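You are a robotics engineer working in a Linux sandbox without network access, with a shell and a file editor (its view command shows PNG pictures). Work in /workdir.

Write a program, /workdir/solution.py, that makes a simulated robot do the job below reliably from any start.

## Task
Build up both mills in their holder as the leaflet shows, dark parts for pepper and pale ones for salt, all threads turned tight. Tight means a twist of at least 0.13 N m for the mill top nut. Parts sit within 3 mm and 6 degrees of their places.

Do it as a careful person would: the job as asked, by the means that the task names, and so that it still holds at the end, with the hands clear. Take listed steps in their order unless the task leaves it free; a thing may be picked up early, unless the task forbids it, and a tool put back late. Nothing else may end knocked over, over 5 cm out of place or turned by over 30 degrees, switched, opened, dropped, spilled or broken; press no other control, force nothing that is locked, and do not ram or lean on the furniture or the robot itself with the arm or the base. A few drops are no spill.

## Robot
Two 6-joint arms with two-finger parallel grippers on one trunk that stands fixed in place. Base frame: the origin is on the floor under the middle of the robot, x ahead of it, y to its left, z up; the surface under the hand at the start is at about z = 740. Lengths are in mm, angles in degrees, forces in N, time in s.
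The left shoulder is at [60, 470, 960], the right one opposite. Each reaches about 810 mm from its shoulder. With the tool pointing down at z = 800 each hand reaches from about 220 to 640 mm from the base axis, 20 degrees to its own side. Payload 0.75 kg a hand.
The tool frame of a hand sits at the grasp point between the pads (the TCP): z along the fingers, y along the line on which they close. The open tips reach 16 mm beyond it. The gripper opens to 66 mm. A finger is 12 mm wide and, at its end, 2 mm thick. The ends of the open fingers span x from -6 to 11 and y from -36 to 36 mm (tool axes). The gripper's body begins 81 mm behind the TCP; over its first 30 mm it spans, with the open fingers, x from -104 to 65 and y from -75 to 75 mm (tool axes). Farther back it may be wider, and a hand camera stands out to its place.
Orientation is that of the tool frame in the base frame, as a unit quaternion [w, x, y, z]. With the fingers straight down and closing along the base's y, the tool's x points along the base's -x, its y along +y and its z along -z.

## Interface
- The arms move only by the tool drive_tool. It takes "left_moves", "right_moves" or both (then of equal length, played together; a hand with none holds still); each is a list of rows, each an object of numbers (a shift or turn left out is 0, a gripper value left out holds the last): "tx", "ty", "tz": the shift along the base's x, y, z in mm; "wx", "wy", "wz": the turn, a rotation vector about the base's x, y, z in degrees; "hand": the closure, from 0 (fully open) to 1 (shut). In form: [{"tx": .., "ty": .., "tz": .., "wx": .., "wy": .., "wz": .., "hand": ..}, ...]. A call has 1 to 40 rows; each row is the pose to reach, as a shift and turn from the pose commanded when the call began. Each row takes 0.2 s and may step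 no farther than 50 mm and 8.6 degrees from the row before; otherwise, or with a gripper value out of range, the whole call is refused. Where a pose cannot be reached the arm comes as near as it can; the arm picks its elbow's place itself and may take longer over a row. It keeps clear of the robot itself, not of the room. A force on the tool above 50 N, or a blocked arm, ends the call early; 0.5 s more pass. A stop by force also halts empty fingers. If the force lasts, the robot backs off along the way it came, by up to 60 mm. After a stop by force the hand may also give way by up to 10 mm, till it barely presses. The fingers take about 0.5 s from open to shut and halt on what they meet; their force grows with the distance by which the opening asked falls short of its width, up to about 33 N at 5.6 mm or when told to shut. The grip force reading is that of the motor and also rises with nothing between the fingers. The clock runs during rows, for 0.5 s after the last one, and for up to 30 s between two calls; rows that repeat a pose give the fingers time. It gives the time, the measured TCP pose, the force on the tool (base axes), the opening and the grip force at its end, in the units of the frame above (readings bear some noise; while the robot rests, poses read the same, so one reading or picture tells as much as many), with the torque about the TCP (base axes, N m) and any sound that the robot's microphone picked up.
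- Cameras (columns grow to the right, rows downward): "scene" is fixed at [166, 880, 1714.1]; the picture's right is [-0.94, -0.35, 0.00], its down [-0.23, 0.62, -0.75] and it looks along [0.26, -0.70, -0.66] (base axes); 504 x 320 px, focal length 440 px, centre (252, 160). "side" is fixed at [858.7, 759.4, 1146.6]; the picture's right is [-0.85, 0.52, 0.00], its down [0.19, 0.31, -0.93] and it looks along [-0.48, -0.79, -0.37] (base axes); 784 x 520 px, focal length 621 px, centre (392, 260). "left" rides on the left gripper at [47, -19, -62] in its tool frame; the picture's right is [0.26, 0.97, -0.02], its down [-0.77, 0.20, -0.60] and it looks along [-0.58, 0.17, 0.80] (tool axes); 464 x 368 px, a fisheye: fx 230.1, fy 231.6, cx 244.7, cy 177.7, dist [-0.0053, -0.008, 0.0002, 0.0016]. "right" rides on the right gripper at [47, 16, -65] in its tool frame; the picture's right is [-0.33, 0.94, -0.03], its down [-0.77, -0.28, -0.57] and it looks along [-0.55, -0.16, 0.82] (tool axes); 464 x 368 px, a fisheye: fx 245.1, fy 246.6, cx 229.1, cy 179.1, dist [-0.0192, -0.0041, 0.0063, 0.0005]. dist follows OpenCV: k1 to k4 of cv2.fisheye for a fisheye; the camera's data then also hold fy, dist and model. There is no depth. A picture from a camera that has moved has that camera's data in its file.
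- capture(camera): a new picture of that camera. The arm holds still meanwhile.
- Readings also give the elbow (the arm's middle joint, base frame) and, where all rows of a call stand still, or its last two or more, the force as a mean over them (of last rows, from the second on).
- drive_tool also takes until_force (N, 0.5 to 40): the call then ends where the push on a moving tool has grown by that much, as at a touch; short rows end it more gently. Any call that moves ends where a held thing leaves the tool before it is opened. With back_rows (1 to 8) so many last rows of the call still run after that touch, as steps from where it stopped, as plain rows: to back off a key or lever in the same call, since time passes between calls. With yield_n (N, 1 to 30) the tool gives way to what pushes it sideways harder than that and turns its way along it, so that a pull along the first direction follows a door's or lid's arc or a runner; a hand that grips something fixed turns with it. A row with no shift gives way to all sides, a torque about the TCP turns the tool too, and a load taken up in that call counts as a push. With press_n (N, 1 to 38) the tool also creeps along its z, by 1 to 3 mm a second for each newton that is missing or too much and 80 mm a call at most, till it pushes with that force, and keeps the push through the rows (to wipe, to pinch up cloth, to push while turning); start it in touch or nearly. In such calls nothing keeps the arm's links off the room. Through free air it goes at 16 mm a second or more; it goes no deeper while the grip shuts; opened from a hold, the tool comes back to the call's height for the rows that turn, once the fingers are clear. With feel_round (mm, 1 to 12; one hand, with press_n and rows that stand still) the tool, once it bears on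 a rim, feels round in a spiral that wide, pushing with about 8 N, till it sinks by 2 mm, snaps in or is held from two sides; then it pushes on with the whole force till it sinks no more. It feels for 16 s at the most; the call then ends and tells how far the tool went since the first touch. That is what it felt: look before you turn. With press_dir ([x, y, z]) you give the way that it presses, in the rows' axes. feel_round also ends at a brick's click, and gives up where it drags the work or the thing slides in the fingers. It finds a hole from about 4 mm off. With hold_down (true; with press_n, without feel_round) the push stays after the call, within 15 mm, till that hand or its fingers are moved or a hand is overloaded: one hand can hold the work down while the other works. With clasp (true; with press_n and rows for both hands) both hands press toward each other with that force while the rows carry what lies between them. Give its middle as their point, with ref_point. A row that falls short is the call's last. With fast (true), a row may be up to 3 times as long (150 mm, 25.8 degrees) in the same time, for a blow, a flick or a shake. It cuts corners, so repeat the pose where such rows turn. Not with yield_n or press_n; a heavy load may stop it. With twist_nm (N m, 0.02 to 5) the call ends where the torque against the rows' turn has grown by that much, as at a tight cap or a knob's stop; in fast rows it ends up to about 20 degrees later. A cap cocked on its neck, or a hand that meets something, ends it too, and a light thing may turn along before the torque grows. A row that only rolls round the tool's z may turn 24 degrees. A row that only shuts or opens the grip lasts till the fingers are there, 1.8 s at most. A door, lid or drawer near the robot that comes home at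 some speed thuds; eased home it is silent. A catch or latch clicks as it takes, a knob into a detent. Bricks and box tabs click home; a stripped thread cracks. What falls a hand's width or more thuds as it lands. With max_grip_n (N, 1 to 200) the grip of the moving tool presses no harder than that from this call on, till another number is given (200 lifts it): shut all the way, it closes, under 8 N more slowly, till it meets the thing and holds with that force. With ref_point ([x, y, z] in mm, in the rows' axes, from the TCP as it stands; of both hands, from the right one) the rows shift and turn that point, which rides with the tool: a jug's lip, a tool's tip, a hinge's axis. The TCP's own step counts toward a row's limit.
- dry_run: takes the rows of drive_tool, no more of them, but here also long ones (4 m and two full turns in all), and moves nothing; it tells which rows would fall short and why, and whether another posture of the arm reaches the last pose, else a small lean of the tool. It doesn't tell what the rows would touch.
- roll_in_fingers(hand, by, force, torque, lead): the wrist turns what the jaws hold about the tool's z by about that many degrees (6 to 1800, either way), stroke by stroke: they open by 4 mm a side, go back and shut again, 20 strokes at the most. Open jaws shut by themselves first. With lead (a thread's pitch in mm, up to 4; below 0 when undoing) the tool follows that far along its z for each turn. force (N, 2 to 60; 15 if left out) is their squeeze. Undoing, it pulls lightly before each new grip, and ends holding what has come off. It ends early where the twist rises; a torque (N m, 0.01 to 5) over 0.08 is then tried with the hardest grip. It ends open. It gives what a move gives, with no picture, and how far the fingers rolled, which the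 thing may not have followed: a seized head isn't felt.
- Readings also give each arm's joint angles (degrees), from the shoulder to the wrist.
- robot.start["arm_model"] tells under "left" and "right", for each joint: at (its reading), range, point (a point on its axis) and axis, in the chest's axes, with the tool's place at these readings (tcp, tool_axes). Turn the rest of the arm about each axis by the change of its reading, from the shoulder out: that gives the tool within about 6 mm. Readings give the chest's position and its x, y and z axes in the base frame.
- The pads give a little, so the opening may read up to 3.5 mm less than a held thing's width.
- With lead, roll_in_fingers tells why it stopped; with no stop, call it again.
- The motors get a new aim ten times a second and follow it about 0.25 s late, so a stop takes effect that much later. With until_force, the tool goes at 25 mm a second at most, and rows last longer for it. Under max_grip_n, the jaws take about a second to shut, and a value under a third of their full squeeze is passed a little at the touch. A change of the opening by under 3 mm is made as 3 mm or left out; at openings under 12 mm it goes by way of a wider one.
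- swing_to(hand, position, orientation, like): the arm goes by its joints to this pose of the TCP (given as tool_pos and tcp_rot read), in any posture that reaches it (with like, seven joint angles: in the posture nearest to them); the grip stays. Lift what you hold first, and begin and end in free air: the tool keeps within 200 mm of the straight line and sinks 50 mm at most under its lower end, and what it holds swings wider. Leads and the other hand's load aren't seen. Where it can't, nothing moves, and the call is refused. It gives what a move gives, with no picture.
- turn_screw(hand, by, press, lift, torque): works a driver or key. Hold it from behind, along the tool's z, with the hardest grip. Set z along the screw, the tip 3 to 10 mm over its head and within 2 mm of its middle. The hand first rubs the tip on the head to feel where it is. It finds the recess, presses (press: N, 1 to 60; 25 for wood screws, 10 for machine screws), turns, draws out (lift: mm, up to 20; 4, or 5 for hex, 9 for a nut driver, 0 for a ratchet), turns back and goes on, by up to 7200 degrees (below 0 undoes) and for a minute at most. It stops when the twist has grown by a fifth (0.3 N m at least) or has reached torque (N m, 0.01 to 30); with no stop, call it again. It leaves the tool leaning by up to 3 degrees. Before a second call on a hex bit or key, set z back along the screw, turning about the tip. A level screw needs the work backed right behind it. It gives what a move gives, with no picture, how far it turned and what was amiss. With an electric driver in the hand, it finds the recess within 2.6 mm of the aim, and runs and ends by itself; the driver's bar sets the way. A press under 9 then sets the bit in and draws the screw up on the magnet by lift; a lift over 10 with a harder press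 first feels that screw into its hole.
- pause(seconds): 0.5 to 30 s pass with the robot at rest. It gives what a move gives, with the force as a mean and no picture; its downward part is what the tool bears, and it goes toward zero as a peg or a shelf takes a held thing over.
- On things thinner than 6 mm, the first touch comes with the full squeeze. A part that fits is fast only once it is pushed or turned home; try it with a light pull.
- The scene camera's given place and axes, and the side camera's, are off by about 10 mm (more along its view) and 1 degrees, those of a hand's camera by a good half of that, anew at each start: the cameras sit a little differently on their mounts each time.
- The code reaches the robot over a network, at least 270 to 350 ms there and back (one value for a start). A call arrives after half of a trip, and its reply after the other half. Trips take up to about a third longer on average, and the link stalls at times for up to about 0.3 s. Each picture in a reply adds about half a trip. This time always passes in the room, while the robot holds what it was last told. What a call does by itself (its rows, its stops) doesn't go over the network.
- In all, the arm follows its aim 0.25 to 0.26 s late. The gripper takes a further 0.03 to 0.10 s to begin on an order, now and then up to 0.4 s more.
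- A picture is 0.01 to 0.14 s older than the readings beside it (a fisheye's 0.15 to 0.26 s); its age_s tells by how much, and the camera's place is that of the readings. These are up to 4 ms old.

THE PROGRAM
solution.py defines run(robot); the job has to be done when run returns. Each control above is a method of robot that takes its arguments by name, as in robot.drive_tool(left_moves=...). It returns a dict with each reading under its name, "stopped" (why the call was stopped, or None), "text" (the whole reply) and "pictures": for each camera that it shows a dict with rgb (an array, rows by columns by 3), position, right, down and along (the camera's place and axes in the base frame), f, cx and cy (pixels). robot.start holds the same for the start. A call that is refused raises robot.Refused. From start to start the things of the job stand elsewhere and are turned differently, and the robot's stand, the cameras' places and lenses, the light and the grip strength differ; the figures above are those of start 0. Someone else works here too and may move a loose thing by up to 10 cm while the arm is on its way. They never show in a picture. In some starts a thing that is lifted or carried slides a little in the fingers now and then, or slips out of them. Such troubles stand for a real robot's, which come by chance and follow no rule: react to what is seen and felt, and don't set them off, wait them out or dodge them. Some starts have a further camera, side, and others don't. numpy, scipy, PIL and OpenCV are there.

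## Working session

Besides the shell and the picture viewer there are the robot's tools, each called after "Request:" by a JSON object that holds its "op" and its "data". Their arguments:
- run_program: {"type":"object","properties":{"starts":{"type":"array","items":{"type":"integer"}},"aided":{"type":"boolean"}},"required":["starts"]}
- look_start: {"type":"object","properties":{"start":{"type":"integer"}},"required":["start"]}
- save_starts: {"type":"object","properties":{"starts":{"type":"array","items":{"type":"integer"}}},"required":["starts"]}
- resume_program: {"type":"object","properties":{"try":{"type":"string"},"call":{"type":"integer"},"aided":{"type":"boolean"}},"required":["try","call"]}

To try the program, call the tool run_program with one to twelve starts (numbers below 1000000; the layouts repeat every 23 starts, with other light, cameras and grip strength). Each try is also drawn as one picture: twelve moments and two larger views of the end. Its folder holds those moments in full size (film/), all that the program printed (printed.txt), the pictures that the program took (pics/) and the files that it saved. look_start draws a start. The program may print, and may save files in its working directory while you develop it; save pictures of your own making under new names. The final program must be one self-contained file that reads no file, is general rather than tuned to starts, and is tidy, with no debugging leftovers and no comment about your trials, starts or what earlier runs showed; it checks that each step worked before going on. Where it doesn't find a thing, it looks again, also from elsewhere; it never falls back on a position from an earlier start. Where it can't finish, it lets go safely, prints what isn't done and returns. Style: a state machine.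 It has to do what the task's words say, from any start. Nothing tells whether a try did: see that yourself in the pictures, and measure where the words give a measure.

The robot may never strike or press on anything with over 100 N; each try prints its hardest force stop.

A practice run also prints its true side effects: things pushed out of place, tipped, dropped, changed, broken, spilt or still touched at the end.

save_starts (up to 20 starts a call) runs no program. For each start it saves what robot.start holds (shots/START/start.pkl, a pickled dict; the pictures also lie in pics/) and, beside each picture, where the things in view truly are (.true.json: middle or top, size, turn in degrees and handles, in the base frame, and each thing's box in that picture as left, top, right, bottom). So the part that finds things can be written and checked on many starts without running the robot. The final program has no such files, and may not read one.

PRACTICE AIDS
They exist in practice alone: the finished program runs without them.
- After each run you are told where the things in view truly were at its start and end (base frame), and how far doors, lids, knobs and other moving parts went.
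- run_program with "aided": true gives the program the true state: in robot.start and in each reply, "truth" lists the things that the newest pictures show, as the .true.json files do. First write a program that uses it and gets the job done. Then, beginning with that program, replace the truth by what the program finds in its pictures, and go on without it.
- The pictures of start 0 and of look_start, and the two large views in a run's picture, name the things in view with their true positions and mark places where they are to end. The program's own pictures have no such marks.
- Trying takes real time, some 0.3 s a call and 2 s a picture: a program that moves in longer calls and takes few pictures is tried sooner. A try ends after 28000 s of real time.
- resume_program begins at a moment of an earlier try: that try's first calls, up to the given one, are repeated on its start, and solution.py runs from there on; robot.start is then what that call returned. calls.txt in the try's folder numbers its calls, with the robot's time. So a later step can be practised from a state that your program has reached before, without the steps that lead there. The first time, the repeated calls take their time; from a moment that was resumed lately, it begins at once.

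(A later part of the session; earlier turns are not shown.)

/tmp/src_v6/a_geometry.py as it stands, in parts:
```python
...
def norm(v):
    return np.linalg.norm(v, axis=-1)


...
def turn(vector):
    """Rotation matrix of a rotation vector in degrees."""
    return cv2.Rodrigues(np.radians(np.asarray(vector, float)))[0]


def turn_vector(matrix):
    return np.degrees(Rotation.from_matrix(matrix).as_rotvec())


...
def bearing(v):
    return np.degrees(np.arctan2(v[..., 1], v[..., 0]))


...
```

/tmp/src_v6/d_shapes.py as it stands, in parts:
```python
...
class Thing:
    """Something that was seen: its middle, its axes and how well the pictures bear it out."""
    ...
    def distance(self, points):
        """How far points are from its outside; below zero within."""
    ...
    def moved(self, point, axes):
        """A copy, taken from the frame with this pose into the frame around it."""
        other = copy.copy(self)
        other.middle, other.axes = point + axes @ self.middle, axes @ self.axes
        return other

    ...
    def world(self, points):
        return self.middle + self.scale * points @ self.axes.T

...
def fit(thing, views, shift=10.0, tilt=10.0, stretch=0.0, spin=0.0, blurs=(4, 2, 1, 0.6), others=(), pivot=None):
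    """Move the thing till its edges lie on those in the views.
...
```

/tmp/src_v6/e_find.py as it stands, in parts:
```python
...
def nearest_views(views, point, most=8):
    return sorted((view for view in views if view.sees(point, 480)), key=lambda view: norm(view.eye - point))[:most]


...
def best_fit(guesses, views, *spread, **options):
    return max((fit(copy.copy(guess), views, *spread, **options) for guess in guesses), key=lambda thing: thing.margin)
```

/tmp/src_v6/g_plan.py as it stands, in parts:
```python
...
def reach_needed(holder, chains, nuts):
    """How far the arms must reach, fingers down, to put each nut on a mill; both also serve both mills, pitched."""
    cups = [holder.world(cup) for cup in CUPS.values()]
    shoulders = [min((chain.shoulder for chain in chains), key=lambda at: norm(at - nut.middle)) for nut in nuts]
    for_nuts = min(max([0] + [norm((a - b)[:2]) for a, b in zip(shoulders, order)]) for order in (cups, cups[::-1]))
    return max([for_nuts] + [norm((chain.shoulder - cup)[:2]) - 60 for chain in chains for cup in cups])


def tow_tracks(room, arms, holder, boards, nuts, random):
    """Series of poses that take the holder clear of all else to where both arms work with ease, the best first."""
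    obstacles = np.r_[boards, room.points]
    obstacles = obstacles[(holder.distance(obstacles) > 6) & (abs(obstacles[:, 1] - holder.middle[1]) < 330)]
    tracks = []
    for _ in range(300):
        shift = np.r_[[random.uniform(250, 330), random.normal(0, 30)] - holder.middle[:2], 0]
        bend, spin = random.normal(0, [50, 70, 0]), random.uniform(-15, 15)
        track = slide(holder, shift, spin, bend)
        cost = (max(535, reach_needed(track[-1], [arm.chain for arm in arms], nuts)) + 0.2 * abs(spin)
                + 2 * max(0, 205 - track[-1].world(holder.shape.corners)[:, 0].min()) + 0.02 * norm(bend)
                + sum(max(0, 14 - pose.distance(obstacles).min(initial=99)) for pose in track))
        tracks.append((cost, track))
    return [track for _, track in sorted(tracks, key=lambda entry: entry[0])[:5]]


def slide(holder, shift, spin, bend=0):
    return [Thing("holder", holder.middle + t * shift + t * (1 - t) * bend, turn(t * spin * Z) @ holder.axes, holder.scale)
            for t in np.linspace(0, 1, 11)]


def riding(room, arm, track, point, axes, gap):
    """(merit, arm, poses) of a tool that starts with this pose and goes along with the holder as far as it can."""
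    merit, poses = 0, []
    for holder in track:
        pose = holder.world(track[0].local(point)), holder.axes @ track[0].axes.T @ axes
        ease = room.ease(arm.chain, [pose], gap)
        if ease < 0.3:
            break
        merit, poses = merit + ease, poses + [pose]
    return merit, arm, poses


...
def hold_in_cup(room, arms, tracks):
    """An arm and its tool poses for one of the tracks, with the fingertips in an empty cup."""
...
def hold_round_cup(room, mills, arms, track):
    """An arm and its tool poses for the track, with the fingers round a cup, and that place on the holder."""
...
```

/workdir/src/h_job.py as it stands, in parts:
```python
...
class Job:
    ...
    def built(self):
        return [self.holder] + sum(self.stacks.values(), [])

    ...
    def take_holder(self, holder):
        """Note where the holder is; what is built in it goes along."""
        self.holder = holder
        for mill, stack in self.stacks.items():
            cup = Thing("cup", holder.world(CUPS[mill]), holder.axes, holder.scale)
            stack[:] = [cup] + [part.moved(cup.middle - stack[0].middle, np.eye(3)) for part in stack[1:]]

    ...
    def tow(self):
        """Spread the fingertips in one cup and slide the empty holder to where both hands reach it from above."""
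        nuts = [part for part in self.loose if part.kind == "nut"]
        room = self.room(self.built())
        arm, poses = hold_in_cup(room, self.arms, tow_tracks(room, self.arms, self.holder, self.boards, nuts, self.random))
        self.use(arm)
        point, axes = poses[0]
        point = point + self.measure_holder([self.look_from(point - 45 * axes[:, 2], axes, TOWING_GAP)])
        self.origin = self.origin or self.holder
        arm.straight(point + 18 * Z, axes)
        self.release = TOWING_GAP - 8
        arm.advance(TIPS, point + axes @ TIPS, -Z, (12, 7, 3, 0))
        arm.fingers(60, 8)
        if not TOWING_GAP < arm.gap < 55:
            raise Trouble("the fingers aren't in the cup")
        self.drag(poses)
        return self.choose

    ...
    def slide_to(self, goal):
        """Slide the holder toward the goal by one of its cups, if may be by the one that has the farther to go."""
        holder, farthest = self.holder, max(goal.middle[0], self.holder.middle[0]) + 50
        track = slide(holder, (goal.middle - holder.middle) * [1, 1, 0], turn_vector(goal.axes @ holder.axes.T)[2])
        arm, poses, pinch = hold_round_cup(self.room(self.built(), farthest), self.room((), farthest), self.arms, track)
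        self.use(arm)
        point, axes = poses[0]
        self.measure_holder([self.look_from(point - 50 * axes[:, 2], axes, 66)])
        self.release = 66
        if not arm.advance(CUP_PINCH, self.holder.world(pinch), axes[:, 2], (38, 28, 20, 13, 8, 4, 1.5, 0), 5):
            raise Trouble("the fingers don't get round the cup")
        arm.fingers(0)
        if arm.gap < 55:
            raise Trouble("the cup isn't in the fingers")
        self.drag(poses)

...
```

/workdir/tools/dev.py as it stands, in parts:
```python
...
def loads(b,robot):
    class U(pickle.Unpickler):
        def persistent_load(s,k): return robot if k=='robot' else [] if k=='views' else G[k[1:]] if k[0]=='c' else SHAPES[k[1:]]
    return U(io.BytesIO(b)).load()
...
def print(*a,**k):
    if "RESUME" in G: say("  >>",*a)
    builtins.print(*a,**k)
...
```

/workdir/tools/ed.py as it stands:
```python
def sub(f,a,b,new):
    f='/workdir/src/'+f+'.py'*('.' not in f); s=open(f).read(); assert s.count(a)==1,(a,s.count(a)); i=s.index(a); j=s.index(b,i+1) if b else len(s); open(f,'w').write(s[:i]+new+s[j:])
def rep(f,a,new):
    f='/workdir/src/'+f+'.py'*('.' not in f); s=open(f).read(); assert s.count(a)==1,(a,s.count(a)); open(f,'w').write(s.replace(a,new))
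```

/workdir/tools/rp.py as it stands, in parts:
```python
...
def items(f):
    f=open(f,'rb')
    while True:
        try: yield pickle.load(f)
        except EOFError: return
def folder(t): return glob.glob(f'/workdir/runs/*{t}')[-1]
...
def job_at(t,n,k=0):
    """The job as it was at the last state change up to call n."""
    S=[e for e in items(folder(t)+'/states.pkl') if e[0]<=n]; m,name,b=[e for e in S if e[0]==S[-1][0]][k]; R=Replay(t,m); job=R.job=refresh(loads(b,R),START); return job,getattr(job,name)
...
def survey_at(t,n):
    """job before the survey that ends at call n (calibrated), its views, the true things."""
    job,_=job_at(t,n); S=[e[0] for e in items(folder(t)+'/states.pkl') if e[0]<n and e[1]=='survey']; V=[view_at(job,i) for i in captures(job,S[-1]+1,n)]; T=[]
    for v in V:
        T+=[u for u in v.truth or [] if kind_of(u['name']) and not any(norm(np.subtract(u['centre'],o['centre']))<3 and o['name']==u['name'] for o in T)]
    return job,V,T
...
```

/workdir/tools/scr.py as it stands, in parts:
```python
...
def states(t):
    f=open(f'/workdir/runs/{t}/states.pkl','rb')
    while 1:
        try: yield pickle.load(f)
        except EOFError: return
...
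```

```bash
cd /workdir; sed -n 1,110p src/d_shapes.py; cat runs/040_start21/printed.txt | tail -8; ls runs/040_start21
```

```text
# ------------------------------------------------------------------ shapes

class Turned:
    """A solid of revolution, from its half section: (radius, height) up the outside, then down the bore."""

    def __init__(self, *section):
        self.section = np.array(section, float)
        self.radius, self.height = self.section.max(0)
        self.section[:, 1] -= self.height / 2
        self.sides = np.roll(self.section, -1, 0) - self.section
        self.normals = unit(self.sides)[:, ::-1] * [1, -1]
        self.sharp = (self.normals * np.roll(self.normals, 1, 0)).sum(1) < 0.8
        solid = np.zeros((int(self.height * 8), int(self.radius * 8)), np.uint8)
        cv2.fillPoly(solid, [np.int32(np.array(section) * 8)], 1)
        self.solid = cv2.erode(solid, np.ones((4, 4)))
        i, share = spread_over(np.ceil(norm(self.sides) / 3).astype(int) * (self.normals[:, 0] > -0.1))
        at = self.section[i] + share[:, None] * self.sides[i]
        i, share = spread_over(np.ceil(at[:, 0] * 1.5).astype(int))
        self.skin = heading(360 * share) * at[i, :1] + Z * at[i, 1:]

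    def depth(self, axis):
        """How far it reaches below its middle when its axis points this way."""
        return (self.section @ [norm(axis[:2]), -axis[2]]).max()

    def contour(self, eye, spacing):
        """Points and tangents of the outline and rims that show from the eye, all in the solid's frame."""
        toward, far = bearing(eye), np.hypot(eye[0], eye[1]) + 1e-6
        (r, z), (nr, nz) = self.section.T, self.normals.T
        count = np.ceil(2 * np.pi * r / spacing).astype(int)
        i, share = spread_over(count)
        facing = [nr[k] * (far * np.cos(2 * np.pi * share) - r[i]) + nz[k] * (eye[2] - z[i]) > 0 for k in (i, i - 1)]
        shows = np.where(self.sharp[i], facing[0] | facing[1], facing[0] != facing[1])
        i, out = i[shows], heading(toward + 360 * share[shows])
        points, tangents = [out * r[i, None] + Z * z[i, None]], [out[:, [1, 0, 2]] * [-1, 1, 0]]
        graze = (r - nz * (eye[2] - z) / (nr + 1e-9)) / far
        i, share = spread_over(np.round(norm(self.sides) / spacing).astype(int) * ((abs(graze) < 1) & (nr > 0)))
        at = self.section[i] + share[:, None] * self.sides[i]
        for way in (-1, 1):
            out = heading(toward + way * np.degrees(np.arccos(graze[i])))
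            points.append(out * at[:, :1] + Z * at[:, 1:])
            tangents.append(unit(out * self.sides[i, :1] + Z * self.sides[i, 1:]))
        points, tangents = np.concatenate(points), np.concatenate(tangents)
        shows = ~self.hides(points, eye)
        return points[shows], tangents[shows]

    def hides(self, points, eye):
        way = unit(eye - points)
        reach = np.hypot(self.radius, self.height / 2)
        nearest = -(points * way).sum(1)
        along = np.linspace(np.maximum(nearest - reach, 1), np.maximum(nearest + reach, 1), 24, axis=1)
        ray = points[:, None] + way[:, None] * along[..., None]
        return sample(self.solid, 8 * np.stack([norm(ray[..., :2]), ray[..., 2] + self.height / 2], -1)).any(1)


def spread_over(counts):
    """For so many even samples on each item: the item's number and the share of the way along it."""
    item = np.repeat(np.arange(len(counts)), counts)
    return item, (np.arange(len(item)) - (np.cumsum(counts) - counts)[item] + 0.5) / counts[item]


def along_lines(starts, ends, spacing):
    """Points and tangents on straight edges."""
    i, share = spread_over(np.ceil(norm(ends - starts) / spacing).astype(int))
    return starts[i] + share[:, None] * (ends - starts)[i], unit(ends - starts)[i]


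class Keyed(Turned):
    """A turned solid that is six-sided between two heights: a shaft's foot, or the socket for it."""

    def __init__(self, corner, low, high, *section):
        super().__init__(*section)
        self.corner, self.high = corner, high - self.height / 2
        ring = corner * heading(np.arange(30, 360, 60)) + (low - self.height / 2) * Z
        self.lines = np.r_[ring, ring], np.r_[np.roll(ring, 1, 0), ring + (high - low) * Z]

    def contour(self, eye, spacing):
        points, tangents = super().contour(eye, spacing)
        keep = (norm(points[:, :2]) > self.corner) | (points[:, 2] > self.high + 0.1)
        flats = np.array(along_lines(*self.lines, spacing))
        return np.concatenate([(points[keep], tangents[keep]), flats[:, ~self.hides(flats[0], eye)]], 1)


class Plate:
    """A rectangular plate with turned solids (shape, place) on it; the frame's origin is under the plate."""

    def __init__(self, corner, *fittings):
        self.corners, self.fittings = np.array([(1, 1, 1), (-1, 1, 1), (-1, -1, 1), (1, -1, 1)]) * corner, fittings
        self.radius, self.height = np.hypot(*corner[:2]), corner[2]
        self.skin = np.concatenate([self.rim(3)[0]] + [place + shape.skin for shape, place in fittings])

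    def rim(self, spacing):
        return along_lines(self.corners, np.roll(self.corners, 1, 0), spacing)

    def contour(self, eye, spacing):
        pieces = [self.rim(spacing)]
        for shape, place in self.fittings:
            points, tangents = shape.contour(eye - place, spacing)
            pieces.append((points + place, tangents))
        points, tangents = np.concatenate(pieces, 1)
        shows = ~self.hides(points, eye)
        return points[shows], tangents[shows]

    def hides(self, points, eye):
        hidden = np.zeros(len(points), bool)
        for shape, place in self.fittings:
            hidden |= shape.hides(points - place, eye - place)
        return hidden

tow: the holder isn't where it should be
check: the spring isn't on its mill
pepper nut: tight, the wrist read 0.57 N m
salt nut: tight, the wrist read 0.41 N m
pepper mill: built up and tight
salt mill: built up and tight
calls.pkl
calls.txt
dev.txt
film
film.png
pics
printed.txt
solution.py
states.pkl
```

```bash
cd /workdir; tools/py <<'E'
np.set_printoptions(precision=1,suppress=True)
import re
for t in sorted(glob.glob('/workdir/runs/0[34]*_start*')):
    t=t.split('/')[-1]
    if t<'036': continue
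    try: S=list(items(folder(t)+'/states.pkl'))
    except Exception: continue
    P=[e for e in S if e[1]=='put_back']
    if not P: continue
    print(t)
    for e in P:
        job=loads(e[2],None)
        o=job.origin
        if o is None: continue
        h=job.holder
        tr=slide(h,(o.middle-h.middle)*[1,1,0],turn_vector(o.axes@h.axes.T)[2])
        print('  ',e[0],h.middle[:2],'%.0f'%bearing(h.axes[:,0]),'->',o.middle[:2],'%.0f'%bearing(o.axes[:,0]),'clear',[int(p.distance(job.boards).min()) for p in tr])
E
```

```text
036_start17
   1343 [329.1  -9.2] -41 -> [ 600.8 -201.9] -20 clear [69, 64, 61, 61, 63, 67, 72, 58, 49, 40, 27]
   1375 [ 530.3 -128.4] -41 -> [ 600.8 -201.9] -20 clear [38, 45, 50, 49, 44, 40, 40, 38, 33, 29, 27]
   1406 [ 544.4 -163.7] -37 -> [ 600.8 -201.9] -20 clear [31, 31, 29, 28, 28, 30, 30, 28, 27, 26, 27]
037_start17
   1343 [329.1  -9.2] -41 -> [ 600.8 -201.9] -20 clear [69, 64, 61, 61, 63, 67, 72, 58, 49, 40, 27]
   1377 [ 520.9 -137.8] -21 -> [ 600.8 -201.9] -20 clear [74, 70, 66, 60, 55, 52, 49, 43, 37, 31, 27]
   1410 [ 571.4 -163.4] -20 -> [ 600.8 -201.9] -20 clear [61, 58, 54, 50, 47, 43, 39, 36, 33, 30, 27]
   1441 [ 600. -207.] -22 -> [ 600.8 -201.9] -20 clear [18, 19, 20, 21, 22, 23, 24, 25, 25, 26, 27]
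038_start11
   1002 [323.7 -31.2] -23 -> [ 525.9 -166.9] -7 clear [16, 18, 22, 26, 32, 39, 45, 52, 57, 62, 70]
   1032 [ 526.3 -174.9] -7 -> [ 525.9 -166.9] -7 clear [78, 77, 76, 76, 75, 74, 73, 72, 72, 71, 70]
038_start13
   1166 [306.2 -13. ] 179 -> [516.1 -88.3] -173 clear [20, 24, 30, 36, 43, 51, 59, 68, 77, 87, 80]
   1235 [307.4 -13. ] 179 -> [516.1 -88.3] -173 clear [19, 23, 29, 36, 43, 51, 59, 68, 77, 87, 80]
   1266 [514.4 -93.3] -173 -> [516.1 -88.3] -173 clear [75, 75, 76, 76, 77, 77, 78, 78, 79, 79, 80]
038_start7
   1195 [306.1 -23.9] -8 -> [536.3 -54.2] -3 clear [102, 100, 100, 93, 86, 77, 67, 61, 53, 44, 40]
   1264 [306.7 -23.3] -9 -> [536.3 -54.2] -3 clear [102, 101, 100, 93, 86, 77, 67, 60, 53, 44, 40]
   1296 [533.1 -54.4] -3 -> [536.3 -54.2] -3 clear [40, 40, 40, 40, 40, 40, 40, 40, 40, 40, 40]
039_start19
   1239 [311.2   0.5] 138 -> [538.5 -54.3] -152 clear [148, 127, 114, 111, 109, 109, 109, 111, 104, 82, 62]
   1272 [535.  -56.1] -154 -> [538.5 -54.3] -152 clear [63, 63, 63, 62, 62, 62, 62, 62, 62, 62, 62]
039_start20
   1062 [313.6   3. ] 15 -> [534.1  52. ] 10 clear [70, 65, 61, 56, 52, 48, 44, 40, 35, 31, 27]
   1093 [488.3  44.8] 10 -> [534.1  52. ] 10 clear [34, 34, 33, 32, 31, 31, 30, 29, 28, 28, 27]
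   1124 [534.7  55.2] 10 -> [534.1  52. ] 10 clear [24, 24, 25, 25, 25, 26, 26, 26, 27, 27, 27]
039_start27
   1301 [307.8 -45.4] -137 -> [479.3 -85. ] -114 clear [49, 41, 34, 30, 30, 30, 31, 18, 18, 18, 19]
   1331 [463.9 -82.7] -116 -> [479.3 -85. ] -114 clear [18, 18, 18, 18, 18, 18, 19, 19, 19, 19, 19]
039_start38
   1054 [309.1 -31.8] -11 -> [473.4 -29.8] -17 clear [83, 79, 75, 71, 66, 62, 58, 54, 50, 46, 42]
   1087 [468.7 -36.6] -17 -> [473.4 -29.8] -17 clear [36, 37, 37, 38, 38, 39, 39, 40, 40, 41, 42]
040_start1
   1109 [314.6 -24.4] -23 -> [512.1 -45.8] -20 clear [70, 64, 58, 53, 47, 42, 37, 32, 28, 24, 30]
   1139 [510.3 -50.2] -21 -> [512.1 -45.8] -20 clear [34, 33, 33, 33, 32, 32, 32, 31, 31, 31, 30]
040_start10
   1161 [312.5  13.7] -64 -> [557.  -23.8] -61 clear [72, 52, 32, 15, 15, 17, 18, 19, 20, 21, 22]
   1193 [550.1 -26.3] -60 -> [557.  -23.8] -61 clear [26, 25, 25, 24, 24, 24, 23, 23, 23, 23, 22]
040_start16
   1084 [322.6  -2.9] 145 -> [499.3 -97.1] 152 clear [96, 93, 91, 89, 87, 76, 71, 70, 68, 67, 66]
   1117 [ 498.4 -104.8] 153 -> [499.3 -97.1] 152 clear [60, 61, 61, 62, 62, 63, 63, 64, 65, 65, 66]
040_start18
   1196 [313.5 -20.5] -102 -> [504.1  18.6] -97 clear [77, 69, 62, 54, 47, 40, 34, 29, 23, 18, 12]
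   1227 [498.3  21. ] -95 -> [504.1  18.6] -97 clear [11, 11, 11, 12, 12, 12, 12, 12, 12, 12, 12]
040_start2
   925 [321.  -2.] 127 -> [512.4 -50.1] 133 clear [93, 81, 69, 58, 47, 36, 25, 15, 19, 27, 17]
   958 [511.2 -54. ] 133 -> [512.4 -50.1] 133 clear [14, 15, 15, 15, 16, 16, 16, 17, 17, 17, 17]
040_start21
   1106 [294.6  26.5] 27 -> [ 543.2 -111.9] 36 clear [26, 4, -3, -3, -3, -3, -3, -3, -1, 11, 25]
   1135 [466.1 -99.2] 31 -> [ 543.2 -111.9] 36 clear [14, 15, 16, 17, 19, 19, 20, 22, 23, 24, 25]
   1168 [525.1 -91. ] 38 -> [ 543.2 -111.9] 36 clear [3, 5, 6, 8, 11, 13, 16, 18, 20, 23, 25]
040_start22
   908 [324.  -22.8] 37 -> [574.4 -93.5] 33 clear [60, 44, 28, 12, -3, -2, 6, 15, 26, 37, 32]
   941 [566.6 -89.7] 34 -> [574.4 -93.5] 33 clear [35, 35, 34, 34, 33, 33, 33, 32, 32, 32, 32]
```

```bash
cd /workdir; sed -n 110,260p src/d_shapes.py
```

```text
CUP = Keyed(11.1, 7.1, 7.1, (30.5, 0), (30.5, 14.5), (26.9, 14.5), (25.1, 12.9), (25.1, 7.1), (0, 7.1), (0, 0))
CUPS = {"pepper": np.array([-52.3, 5.5, 21.35]), "salt": np.array([52.3, 5.5, 21.35])}
SHAPES = {
    "holder": Plate((100, 47.6, 12), *((CUP, place) for place in CUPS.values())),
    "cup": CUP,
    "board": Plate((111.8, 109.5, 7.7)),
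    "shaft": Keyed(10.5, 0, 6.8, (0, 0), (9.3, 0), (9.3, 6.8), (12.2, 6.8), (5.8, 20.6), (2.6, 20.6),
                   (2.6, 150.9), (0, 150.9)),
    "cone": Turned((0, 0), (9.8, 0), (9.8, 6.8), (12.2, 6.8), (5.8, 20.6), (0, 20.6)),
    "ring": Turned((16.5, 0), (16.5, 13), (16, 15.2), (8.8, 15.2), (14.2, 0)),
    "spring": Turned((5.5, 0), (5.5, 26.5), (4, 26.5), (4, 0)),
    "body": Turned((23.7, 0), (23.9, 22), (21, 45), (21, 60), (23.8, 85), (23.4, 100),
                   (19.5, 100), (19.2, 94), (14.1, 94), (14.1, 20), (17.3, 16), (17.9, 0)),
    "guide": Turned((17.8, 0.3), (17.8, 4.7), (8.2, 4.7), (8.2, 14), (7.4, 16.2), (3.1, 16.2), (3.1, 1.6), (4.6, 0)),
    "head": Turned((22.8, 0), (23.4, 7), (23.4, 16), (23, 22), (20.4, 29.2), (3.3, 34.3), (3.3, 18), (9, 13), (9.3, 0)),
    "nut": Turned((6, 0), (6, 3.2), (11.2, 6.2), (11.9, 9), (11.8, 11.7), (11, 14.7), (9.6, 17.6),
                  (0, 17.6), (0, 10), (3.3, 10), (3.3, 0)),
}
DRUMS = {"shaft": [(12, 22), (2.5, 150.9)], "guide": [(17.8, 4.7), (8.2, 16.2)]}


def outside(excess):
    """Distance from a box, given how far a point lies beyond each pair of its faces."""
    return norm(np.maximum(excess, 0)) + np.minimum(excess.max(-1), 0)


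class Thing:
    """Something that was seen: its middle, its axes and how well the pictures bear it out."""

    def __init__(self, kind, middle, axes, scale):
        self.kind, self.shape, self.scale = kind, SHAPES[kind], scale
        self.middle, self.axes = np.array(middle, float), axes
        self.shade, self.margin, self.sure = None, 0.0, 0.0
        self.buried = 13 if kind == "shaft" else -np.inf

    @property
    def axis(self):
        return self.axes[:, 2]

    @property
    def tilt(self):
        return angle(self.axis, Z)

    @property
    def floor(self):
        return self.middle[2] - self.scale * self.shape.depth(self.axis)

    def at(self, height):
        """The point of its axis that lies so far over its base."""
        return self.world((height - self.shape.height / 2) * Z)

    def distance(self, points):
        """How far points are from its outside; below zero within."""
        local = self.local(points)
        if isinstance(self.shape, Plate):
            half = self.shape.corners[0] / [1, 1, 2]
            parts = [outside(abs(local - half * Z) - half)]
            drums = [(local - at + cup.height / 2 * Z, cup.radius, cup.height) for cup, at in self.shape.fittings]
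        else:
            parts, local = [], local + self.shape.height / 2 * Z
            drums = [(local, *drum) for drum in DRUMS.get(self.kind, [(self.shape.radius, self.shape.height)])]
        parts += [outside(np.stack([norm(p[..., :2]) - r, abs(p[..., 2] - h / 2) - h / 2], -1)) for p, r, h in drums]
        return self.scale * np.min(parts, 0)

    def moved(self, point, axes):
        """A copy, taken from the frame with this pose into the frame around it."""
        other = copy.copy(self)
        other.middle, other.axes = point + axes @ self.middle, axes @ self.axes
        return other

    def local(self, points):
        return (points - self.middle) @ self.axes / self.scale

    def world(self, points):
        return self.middle + self.scale * points @ self.axes.T

    def colour(self, views):
        """The median colour of its skin in the views, against the table's wood; of a shaft, that of its cone."""
        skin = self.shape.skin
        if self.kind == "shaft":
            skin = skin[(abs(skin[:, 2] + 57) < 4) & (norm(skin[:, :2]) > 4)]
        seen = [np.zeros((1, 3))]
        for view in views:
            points = self.world(skin[~self.shape.hides(skin, self.local(view.eye))])
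            seen.append(view.colours(view.project(points[view.sees(points)])))
        return np.median(np.concatenate(seen), 0)

    def edges(self, view, spacing, others=()):
        """Its edges in a view: points, pixels, normals, and how the edges shift as the points move."""
        points, tangents = self.shape.contour(self.local(view.eye), spacing * norm(view.eye - self.middle) / 240)
        points, tangents = self.world(points), tangents @ self.axes.T
        shows = view.sees(points) & (self.local(points)[:, 2] > self.buried - self.shape.height / 2)
        for other in others:
            shows &= ~other.shape.hides(other.local(points), other.local(view.eye))
        points, tangents = points[shows], tangents[shows]
        across = unit(np.cross(points - view.eye, tangents))
        uv, ahead, aside = view.project(np.stack([points, points + 0.1 * tangents, points + 0.1 * across]))
        normal = unit(ahead - uv)[:, ::-1] * [1, -1]
        return points, uv, normal, across * 10 * ((aside - uv) * normal).sum(1)[:, None]


def edge_peaks(view, uv, normal, reach):
    """Edges on either side of expected ones: their offsets in pixels and their weights from 0 to 1."""
    steps = np.arange(-reach - 1, reach + 2)
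    across, along = view.edge_strength(uv[:, None] + steps[:, None] * normal[:, None], normal[:, None])
    before, here, after = across[:, :-2], across[:, 1:-1], across[:, 2:]
    offset = steps[1:-1] + np.clip(0.5 * (after - before) / np.maximum(2 * here - before - after, 1e-3), -0.5, 0.5)
    strength = np.maximum(here - 1.5 * along[:, 1:-1], 0) ** 2 * (here > before) * (here >= after)
    return offset, strength / (strength + 9)


def fit(thing, views, shift=10.0, tilt=10.0, stretch=0.0, spin=0.0, blurs=(4, 2, 1, 0.6), others=(), pivot=None):
    """Move the thing till its edges lie on those in the views.

    shift (mm, along its own axes), tilt and spin (degrees) and stretch tell how far it may be off;
    pivot is the height on its axis that it tilts about.
    """
    spread = np.r_[np.ones(3) * shift, np.radians([tilt, tilt, spin]), stretch] + 1e-6
    total = np.zeros(7)
    pivot = thing.shape.height / 2 if pivot is None else pivot
    for blur in blurs:
        rows, peaks = [], []
        for view in views:
            points, uv, normal, gain = thing.edges(view, max(2, blur), others)
            arm = points - thing.at(pivot)
            rows.append(np.c_[gain @ thing.axes, np.cross(arm, gain) @ thing.axes, (arm * gain).sum(1)])
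            peaks.append(edge_peaks(view, uv, normal, max(5, int(2.5 * blur + 1))))
        slope, (offset, weight) = np.concatenate(rows), np.concatenate(peaks, 1)
        change = np.zeros(7)
        for _ in range(8):
            near = weight * np.exp(-0.5 * ((offset - (slope @ change)[:, None]) / blur) ** 2)
            share = near / (near.sum(1, keepdims=True) + 0.3) / blur ** 2 / 6
            information = slope.T * share.sum(1) @ slope + np.diag(spread ** -2.0)
            change = np.linalg.solve(information, slope.T @ (share * offset).sum(1) - total / spread ** 2)
        total += change
        place = thing.at(pivot) + thing.axes @ change[:3]
        thing.axes = thing.axes @ turn(np.degrees(change[3:6]))
        thing.middle = thing.middle + place - thing.at(pivot)
        thing.scale *= 1 + change[6]
    thing.margin = (near.sum() - weight.mean(1).sum() * 2.5 * blur) / (len(near) + 10)
    return thing
```

```bash
cd /workdir; cat > tools/plan2d.py <<'E'
from rp import *
def draw(job,tracks,extra=()):
    im=np.full((520,760,3),255,np.uint8)
    def px(p): return (int(380-p[1]*0.7),int(620-p[0]*0.7))
    for p in job.boards: cv2.circle(im,px(p),1,(0,120,0),-1)
    for p in job.fixtures: cv2.circle(im,px(p),1,(0,0,200),-1)
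    for tr,col in zip(tracks,[(200,0,0),(0,150,220),(150,0,150)]):
        for h in tr: cv2.polylines(im,[np.int32([px(c) for c in h.world(h.shape.corners)])],True,col,1)
    for h in extra: cv2.polylines(im,[np.int32([px(c) for c in h.world(h.shape.corners)])],True,(0,0,0),2)
    return im
E
tools/py <<'E'
from plan2d import draw
ims=[]
for t,n in (('040_start21',1106),('040_start22',908)):
    job,_=job_at(t,n,-1); o,h=job.origin,job.holder
    tr=slide(h,(o.middle-h.middle)*[1,1,0],turn_vector(o.axes@h.axes.T)[2])
    ims.append(draw(job,[tr],[o,h]))
cv2.imwrite('/workdir/view/a.png',np.hstack(ims))
E
```

```text
(no output)
```

View /workdir/view/a.png

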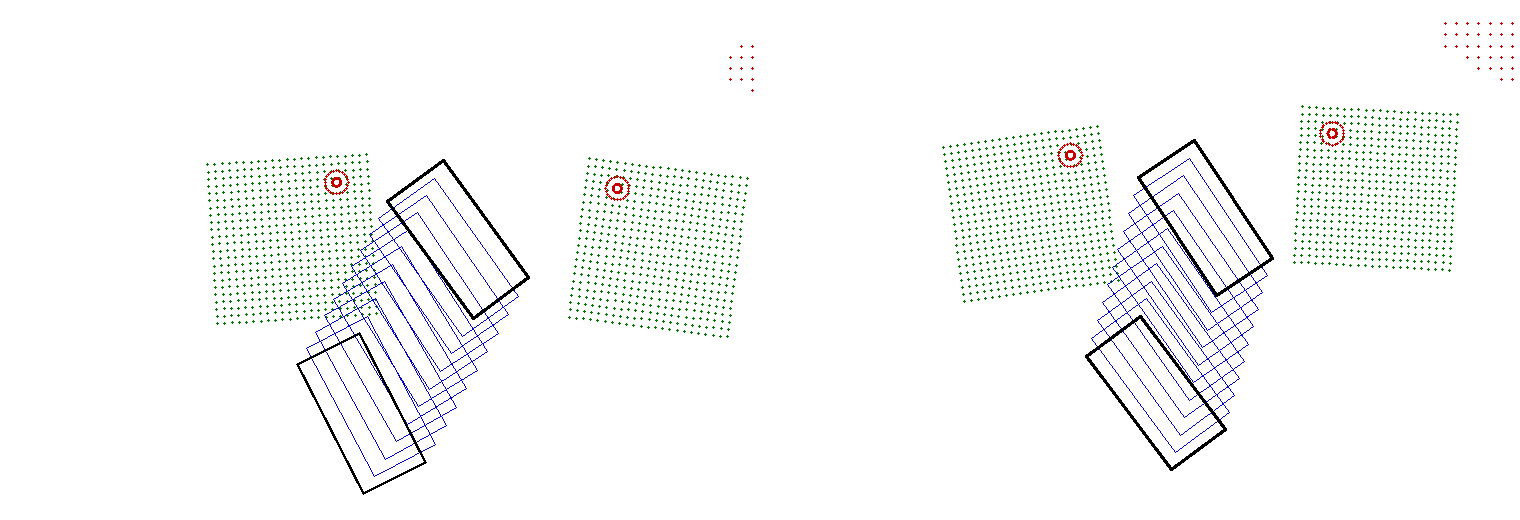

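```bash
cd /workdir/tools; cat ed.py; python3 - <<'E'
from ed import *
sub('g_plan.py','def tow_tracks(','def riding(','''def slide(holder, shift, spin, bend):
    """A track: the poses of the holder as it is shifted along a curve and turned."""
    return [Thing("holder", holder.middle + t * shift + t * (1 - t) * bend, turn(t * spin * Z) @ holder.axes, holder.scale)
            for t in np.linspace(0, 1, 11)]


def crowding(track, obstacles, space):
    """How much nearer the holder comes to the obstacles than this space, or too near the robot, summed along a track."""
    return sum(max(0, space - holder.distance(obstacles).min(initial=99))
               + 2 * max(0, 205 - holder.world(holder.shape.corners)[:, 0].min()) for holder in track)


def tow_tracks(obstacles, arms, holder, nuts, random):
    """Tracks that take the holder clear of all else to where both arms work with ease, the best first."""
    obstacles = obstacles[(holder.distance(obstacles) > 6) & (abs(obstacles[:, 1] - holder.middle[1]) < 330)]
    tracks = []
    for _ in range(300):
        shift = np.r_[[random.uniform(250, 330), random.normal(0, 30)] - holder.middle[:2], 0]
        bend, spin = random.normal(0, [50, 70, 0]), random.uniform(-15, 15)
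        track = slide(holder, shift, spin, bend)
        reach = max(535, reach_needed(track[-1], [arm.chain for arm in arms], nuts))
        tracks.append((reach + 0.2 * abs(spin) + 0.02 * norm(bend) + crowding(track, obstacles, 14), track))
    return [track for _, track in sorted(tracks, key=lambda entry: entry[0])[:5]]


def track_to(goal, obstacles, holder):
    """The track that takes the holder to this pose, curved as far as the obstacles call for."""
    shift, spin = (goal.middle - holder.middle) * [1, 1, 0], turn_vector(goal.axes @ holder.axes.T)[2]
    bend = min(np.outer(np.linspace(-1.2, 1.2, 25), np.cross(shift, Z)),
               key=lambda bend: crowding(slide(holder, shift, spin, bend), obstacles, 30) + 0.1 * norm(bend))
    return slide(holder, shift, spin, bend)


''')
rep('h_job.py','''        arm, poses = hold_in_cup(room, self.arms, tow_tracks(room, self.arms, self.holder, self.boards, nuts, self.random))
''','''        tracks = tow_tracks(np.r_[self.boards, room.points], self.arms, self.holder, nuts, self.random)
        arm, poses = hold_in_cup(room, self.arms, tracks)
''')
rep('h_job.py','''        holder, farthest = self.holder, max(goal.middle[0], self.holder.middle[0]) + 50
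        track = slide(holder, (goal.middle - holder.middle) * [1, 1, 0], turn_vector(goal.axes @ holder.axes.T)[2])
        arm, poses, pinch = hold_round_cup(self.room(self.built(), farthest), self.room((), farthest), self.arms, track)
''','''        farthest = max(goal.middle[0], self.holder.middle[0]) + 50
        room = self.room(self.built(), farthest)
        track = track_to(goal, np.r_[self.boards, room.points], self.holder)
        arm, poses, pinch = hold_round_cup(room, self.room((), farthest), self.arms, track)
''')
E
grep -n "def slide\|def riding" ../src/g_plan.py
cd ..; tools/py <<'E'
from plan2d import draw
ims=[]
for t,n in (('040_start21',1106),('040_start22',908),('040_start2',925),('040_start10',1161),('039_start27',1301),('040_start18',1196)):
    job,_=job_at(t,n,-1); o,h=job.origin,job.holder
    far=max(o.middle[0],h.middle[0])+50; room=job.room(job.built(),far)
    tr=track_to(o,np.r_[job.boards,room.points],h)
    arm,poses,pinch=hold_round_cup(room,job.room((),far),job.arms,tr)
    print(t,[int(p.distance(job.boards).min()) for p in tr],arm.side,len(poses))
    ims.append(draw(job,[tr],[o,h])[100:,130:660])
cv2.imwrite('/workdir/view/a.png',np.vstack([np.hstack(ims[:3]),np.hstack(ims[3:])]))
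E
```

```text
def sub(f,a,b,new):
    f='/workdir/src/'+f+'.py'*('.' not in f); s=open(f).read(); assert s.count(a)==1,(a,s.count(a)); i=s.index(a); j=s.index(b,i+1) if b else len(s); open(f,'w').write(s[:i]+new+s[j:])
def rep(f,a,new):
    f='/workdir/src/'+f+'.py'*('.' not in f); s=open(f).read(); assert s.count(a)==1,(a,s.count(a)); open(f,'w').write(s.replace(a,new))
160:def slide(holder, shift, spin, bend):
193:def riding(room, arm, track, point, axes, gap):
040_start21 [26, 22, 27, 26, 21, 25, 37, 42, 42, 37, 25] right 9
040_start22 [60, 57, 51, 42, 32, 36, 45, 51, 43, 32, 32] right 11
040_start2 [93, 87, 79, 71, 62, 52, 40, 31, 31, 23, 17] right 11
040_start10 [72, 56, 40, 31, 33, 35, 35, 34, 32, 27, 22] right 11
039_start27 [49, 41, 34, 30, 30, 30, 31, 18, 18, 18, 19] right 10
040_start18 [77, 70, 57, 50, 49, 48, 43, 37, 29, 21, 12] right 11
```

View /workdir/view/a.png

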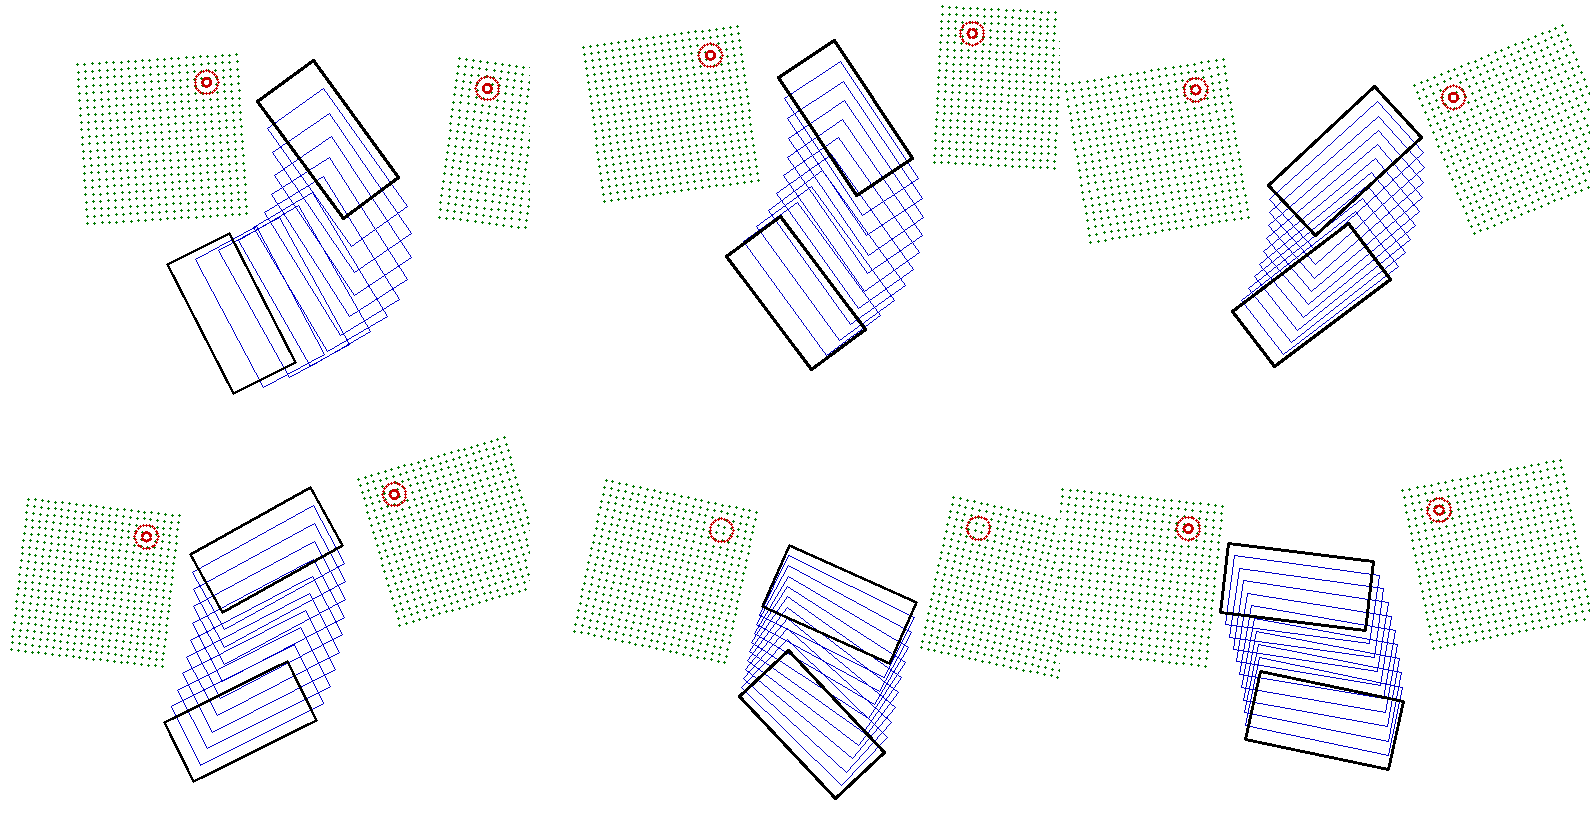

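```bash
cd /workdir/tools; cat > t_apart.py <<'E'
from rp import *
np.set_printoptions(precision=2,suppress=True)
for t in sorted(glob.glob('/workdir/runs/0[34]*_start*')):
    t=t.split('/')[-1]
    if t<'033': continue
    try: S=list(items(folder(t)+'/states.pkl'))
    except Exception: continue
    for a,b in zip(S,S[1:]):
        if a[1]!='survey' or b[0]-a[0]<50: continue
        try: job,V,T=survey_at(t,b[0])
        except Exception as e: continue
        old=loads(a[2],None)
        if not any(len(s)>1 for s in old.stacks.values()): continue
        h=job.holder; job.stacks=old.stacks; job.take_holder(h)
        for mill,stack in job.stacks.items():
            if len(stack)<2: continue
            near=nearest_views(V,stack[0].middle+70*Z)
            sh=[u for u in T if 'grinder shaft' in u['name']]
            d=min([norm(u['centre']-stack[1].middle) for u in sh],default=-1)
            m0=[fit(copy.copy(p),near,2,2).margin for p in stack if p.kind in('shaft','body','head')]
            m1=[(p.kind[:2],best_fit([p.moved(up*Z,np.eye(3)) for up in(0,-4,4)],near,2,2,others=[o for o in stack if o is not p]).margin) for p in stack if p.kind in('shaft','body','guide','head','nut')]
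            print(t,b[0],mill[:4],len(stack)-1,'off %.0f'%d,'old %.2f'%max(m0),'new %.2f'%max(m for _,m in m1),*['%s%.2f'%x for x in m1])
E
OMP_NUM_THREADS=1 python3 t_apart.py
```

```text
035_start17 278 pepp 1 off 7 old 0.26 new 0.26 sh0.26
035_start17 278 salt 1 off 8 old 0.25 new 0.25 sh0.25
035_start17 427 pepp 1 off 7 old 0.26 new 0.26 sh0.26
035_start17 427 salt 2 off 7 old 0.21 new 0.22 sh0.22
035_start17 737 pepp 3 off 6 old 0.27 new 0.28 sh0.28
035_start17 737 salt 4 off 6 old 0.23 new 0.24 sh0.17 bo0.24
035_start17 1432 pepp 7 off 7 old 0.27 new 0.31 sh0.00 bo0.25 gu0.00 he0.31 nu0.24
035_start17 1432 salt 7 off 7 old 0.15 new 0.27 sh0.00 bo0.27 gu0.00 he0.18 nu0.22
035_start23 543 pepp 4 off 4 old 0.20 new 0.21 sh0.15 bo0.21
035_start23 543 salt 4 off 3 old 0.28 new 0.29 sh0.27 bo0.29
035_start23 721 pepp 5 off 3 old 0.14 new 0.24 sh0.16 bo0.21 gu0.24
035_start23 721 salt 5 off 2 old 0.21 new 0.28 sh0.15 bo0.28 gu0.19
035_start6 486 pepp 4 off 1 old 0.23 new 0.32 sh0.32 bo0.25
035_start6 486 salt 3 off 2 old 0.19 new 0.24 sh0.24
036_start17 1483 pepp 7 off 95 old 0.04 new 0.05 sh0.00 bo0.05 gu0.00 he0.02 nu0.02
036_start17 1483 salt 7 off 7 old 0.16 new 0.28 sh0.00 bo0.28 gu0.00 he0.19 nu0.24
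036_start17 1549 salt 7 off 7 old 0.18 new 0.29 sh0.00 bo0.29 gu0.00 he0.21 nu0.26
038_start10 392 pepp 2 off 4 old 0.15 new 0.16 sh0.16
038_start10 392 salt 2 off 3 old 0.15 new 0.15 sh0.15
038_start10 465 pepp 2 off 5 old 0.20 new 0.21 sh0.21
038_start10 465 salt 2 off 4 old 0.15 new 0.15 sh0.15
038_start10 636 pepp 2 off 5 old 0.20 new 0.21 sh0.21
038_start10 636 salt 3 off 3 old 0.13 new 0.16 sh0.16
038_start10 702 pepp 2 off 5 old 0.21 new 0.21 sh0.21
038_start10 702 salt 3 off 4 old 0.13 new 0.15 sh0.15
038_start10 768 pepp 2 off 5 old 0.23 new 0.25 sh0.25
038_start10 768 salt 3 off 4 old 0.17 new 0.22 sh0.22
038_start13 246 pepp 1 off 4 old 0.27 new 0.27 sh0.27
038_start13 246 salt 1 off 4 old 0.21 new 0.21 sh0.21
038_start13 584 pepp 4 off 5 old 0.18 new 0.23 sh0.23 bo0.19
038_start13 584 salt 3 off 4 old 0.20 new 0.33 sh0.33
038_start13 1235 pepp 7 off 5 old 0.29 new 0.36 sh0.00 bo0.24 gu0.00 he0.36 nu0.35
038_start13 1235 salt 7 off 5 old 0.27 new 0.30 sh0.00 bo0.12 gu0.00 he0.30 nu0.28
038_start16 379 pepp 3 off 3 old 0.26 new 0.30 sh0.30
038_start16 379 salt 2 off 4 old 0.19 new 0.21 sh0.21
038_start16 755 pepp 5 off 3 old 0.16 new 0.27 sh0.18 bo0.19 gu0.27
038_start16 755 salt 6 off 5 old 0.23 new 0.25 sh0.15 bo0.25 gu0.00 he0.23
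038_start16 1082 pepp 6 off 4 old 0.37 new 0.38 sh0.15 bo0.27 gu0.00 he0.38
038_start16 1082 salt 7 off 4 old 0.20 new 0.37 sh0.00 bo0.22 gu0.00 he0.23 nu0.37
038_start16 1148 pepp 6 off 4 old 0.35 new 0.36 sh0.18 bo0.26 gu0.00 he0.36
038_start16 1148 salt 7 off 4 old 0.20 new 0.32 sh0.00 bo0.23 gu0.00 he0.22 nu0.32
038_start16 1227 pepp 6 off 4 old 0.34 new 0.36 sh0.15 bo0.31 gu0.00 he0.36
038_start16 1227 salt 7 off 4 old 0.18 new 0.37 sh0.00 bo0.37 gu0.00 he0.21 nu0.30
038_start18 196 salt 1 off 2 old 0.15 new 0.15 sh0.15
038_start18 358 pepp 1 off 2 old 0.17 new 0.17 sh0.17
038_start18 358 salt 2 off 2 old 0.16 new 0.18 sh0.18
038_start18 1044 pepp 7 off 2 old 0.24 new 0.32 sh0.00 bo0.23 gu0.00 he0.29 nu0.32
038_start18 1044 salt 6 off 2 old 0.19 new 0.22 sh0.17 bo0.22 gu0.00 he0.20
038_start18 1110 pepp 7 off 2 old 0.21 new 0.28 sh0.00 bo0.24 gu0.00 he0.25 nu0.28
038_start18 1110 salt 6 off 2 old 0.18 new 0.23 sh0.23 bo0.23 gu0.00 he0.19
038_start18 1186 pepp 7 off 2 old 0.22 new 0.26 sh0.00 bo0.24 gu0.00 he0.26 nu0.25
038_start18 1186 salt 6 off 2 old 0.20 new 0.21 sh0.19 bo0.21 gu0.00 he0.21
038_start19 309 pepp 2 off 3 old 0.20 new 0.20 sh0.20
038_start19 309 salt 1 off 3 old 0.29 new 0.29 sh0.29
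038_start19 375 pepp 2 off 2 old 0.23 new 0.24 sh0.24
038_start19 375 salt 1 off 3 old 0.25 new 0.25 sh0.25
038_start19 441 pepp 2 off 2 old 0.23 new 0.24 sh0.24
038_start19 441 salt 1 off 3 old 0.29 new 0.29 sh0.29
038_start7 1264 pepp 7 off 3 old 0.20 new 0.30 sh0.00 bo0.30 gu0.00 he0.23 nu0.25
038_start7 1264 salt 7 off 3 old 0.18 new 0.33 sh0.00 bo0.27 gu0.00 he0.22 nu0.33
038_start8 532 pepp 4 off 3 old 0.26 new 0.27 sh0.17 bo0.27
038_start8 532 salt 3 off 3 old 0.24 new 0.27 sh0.27
038_start8 736 pepp 4 off 4 old 0.24 new 0.25 sh0.20 bo0.25
038_start8 736 salt 5 off 3 old 0.23 new 0.29 sh0.29 bo0.22 gu0.19
038_start8 1199 pepp 6 off 4 old 0.26 new 0.35 sh0.11 bo0.35 gu0.00 he0.26
038_start8 1199 salt 7 off 3 old 0.18 new 0.29 sh0.00 bo0.29 gu0.00 he0.22 nu0.23
038_start8 1265 pepp 6 off 4 old 0.29 new 0.33 sh0.24 bo0.33 gu0.00 he0.29
038_start8 1265 salt 7 off 2 old 0.17 new 0.26 sh0.00 bo0.26 gu0.00 he0.19 nu0.24
038_start8 1365 pepp 6 off 4 old 0.28 new 0.32 sh0.21 bo0.32 gu0.00 he0.29
038_start8 1365 salt 7 off 3 old 0.14 new 0.22 sh0.00 bo0.17 gu0.00 he0.17 nu0.22
039_start16 930 pepp 7 off 3 old 0.31 new 0.37 sh0.00 bo0.30 gu0.00 he0.37 nu0.37
039_start16 930 salt 6 off 5 old 0.25 new 0.30 sh0.19 bo0.30 gu0.05 he0.26
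039_start16 1011 pepp 7 off 3 old 0.30 new 0.39 sh0.00 bo0.30 gu0.00 he0.37 nu0.39
039_start16 1011 salt 6 off 5 old 0.30 new 0.30 sh0.20 bo0.29 gu0.00 he0.30
039_start16 1090 pepp 7 off 4 old 0.27 new 0.38 sh0.00 bo0.22 gu0.00 he0.33 nu0.38
039_start16 1090 salt 6 off 5 old 0.26 new 0.29 sh0.20 bo0.29 gu0.00 he0.26
039_start18 602 pepp 5 off 3 old 0.16 new 0.27 sh0.18 bo0.21 gu0.27
039_start18 602 salt 4 off 3 old 0.24 new 0.25 sh0.21 bo0.25
039_start18 924 pepp 6 off 3 old 0.19 new 0.24 sh0.07 bo0.24 gu0.00 he0.19
039_start18 924 salt 6 off 3 old 0.19 new 0.28 sh0.28 bo0.25 gu0.03 he0.20
039_start18 1054 pepp 7 off 3 old 0.19 new 0.25 sh0.00 bo0.22 gu0.00 he0.22 nu0.25
039_start18 1054 salt 6 off 110 old 0.02 new 0.03 sh0.01 bo0.03 gu0.00 he0.02
039_start18 1125 pepp 7 off 3 old 0.15 new 0.22 sh0.00 bo0.18 gu0.00 he0.21 nu0.22
039_start19 348 pepp 2 off 3 old 0.15 new 0.15 sh0.15
039_start19 348 salt 1 off 4 old 0.28 new 0.28 sh0.28
039_start19 429 pepp 2 off 3 old 0.21 new 0.21 sh0.21
039_start19 429 salt 1 off 4 old 0.30 new 0.30 sh0.30
039_start27 1017 pepp 7 off 3 old 0.23 new 0.28 sh0.00 bo0.28 gu0.00 he0.28 nu0.26
039_start27 1017 salt 6 off 3 old 0.22 new 0.27 sh0.15 bo0.27 gu0.00 he0.22
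039_start27 1243 pepp 7 off 3 old 0.22 new 0.27 sh0.00 bo0.26 gu0.00 he0.27 nu0.27
039_start27 1243 salt 6 off 3 old 0.14 new 0.31 sh0.05 bo0.31 gu0.00 he0.14
039_start38 346 pepp 1 off 1 old 0.16 new 0.17 sh0.17
039_start38 346 salt 2 off 2 old 0.15 new 0.16 sh0.16
039_start8 528 pepp 4 off 2 old 0.24 new 0.25 sh0.20 bo0.25
039_start8 528 salt 3 off 3 old 0.26 new 0.26 sh0.26
039_start8 1113 pepp 6 off 2 old 0.29 new 0.31 sh0.16 bo0.26 gu0.00 he0.31
039_start8 1113 salt 6 off 3 old 0.14 new 0.20 sh0.06 bo0.20 gu0.00 he0.16
039_start8 1301 pepp 6 off 2 old 0.19 new 0.32 sh0.07 bo0.32 gu0.00 he0.18
039_start8 1301 salt 7 off 2 old 0.12 new 0.24 sh0.00 bo0.24 gu0.00 he0.18 nu0.20
040_start10 303 pepp 2 off 5 old 0.09 new 0.09 sh0.09
040_start10 303 salt 1 off 4 old 0.19 new 0.19 sh0.19
040_start10 591 pepp 4 off 6 old 0.20 new 0.28 sh0.28 bo0.20
040_start10 591 salt 3 off 3 old 0.16 new 0.19 sh0.19
040_start10 895 pepp 6 off 6 old 0.22 new 0.27 sh0.22 bo0.25 gu0.00 he0.27
040_start10 895 salt 6 off 4 old 0.14 new 0.26 sh0.11 bo0.26 gu0.00 he0.19
040_start18 1192 pepp 7 off 3 old 0.14 new 0.23 sh0.00 bo0.19 gu0.00 he0.16 nu0.23
040_start18 1192 salt 6 off 4 old 0.14 new 0.21 sh0.06 bo0.21 gu0.00 he0.14
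040_start21 513 pepp 2 off 1 old 0.17 new 0.17 sh0.17
040_start21 513 salt 3 off 3 old 0.28 new 0.33 sh0.33
040_start8 531 pepp 4 off 3 old 0.27 new 0.28 sh0.18 bo0.28
040_start8 531 salt 3 off 3 old 0.25 new 0.26 sh0.26
040_start8 1224 pepp 6 off 3 old 0.32 new 0.34 sh0.34 bo0.32 gu0.00 he0.33
040_start8 1224 salt 7 off 3 old 0.06 new 0.24 sh0.00 bo0.22 gu0.00 he0.16 nu0.24
040_start8 1305 pepp 6 off 3 old 0.37 new 0.39 sh0.26 bo0.33 gu0.00 he0.39
040_start8 1371 pepp 6 off 3 old 0.39 new 0.41 sh0.31 bo0.36 gu0.00 he0.41
```

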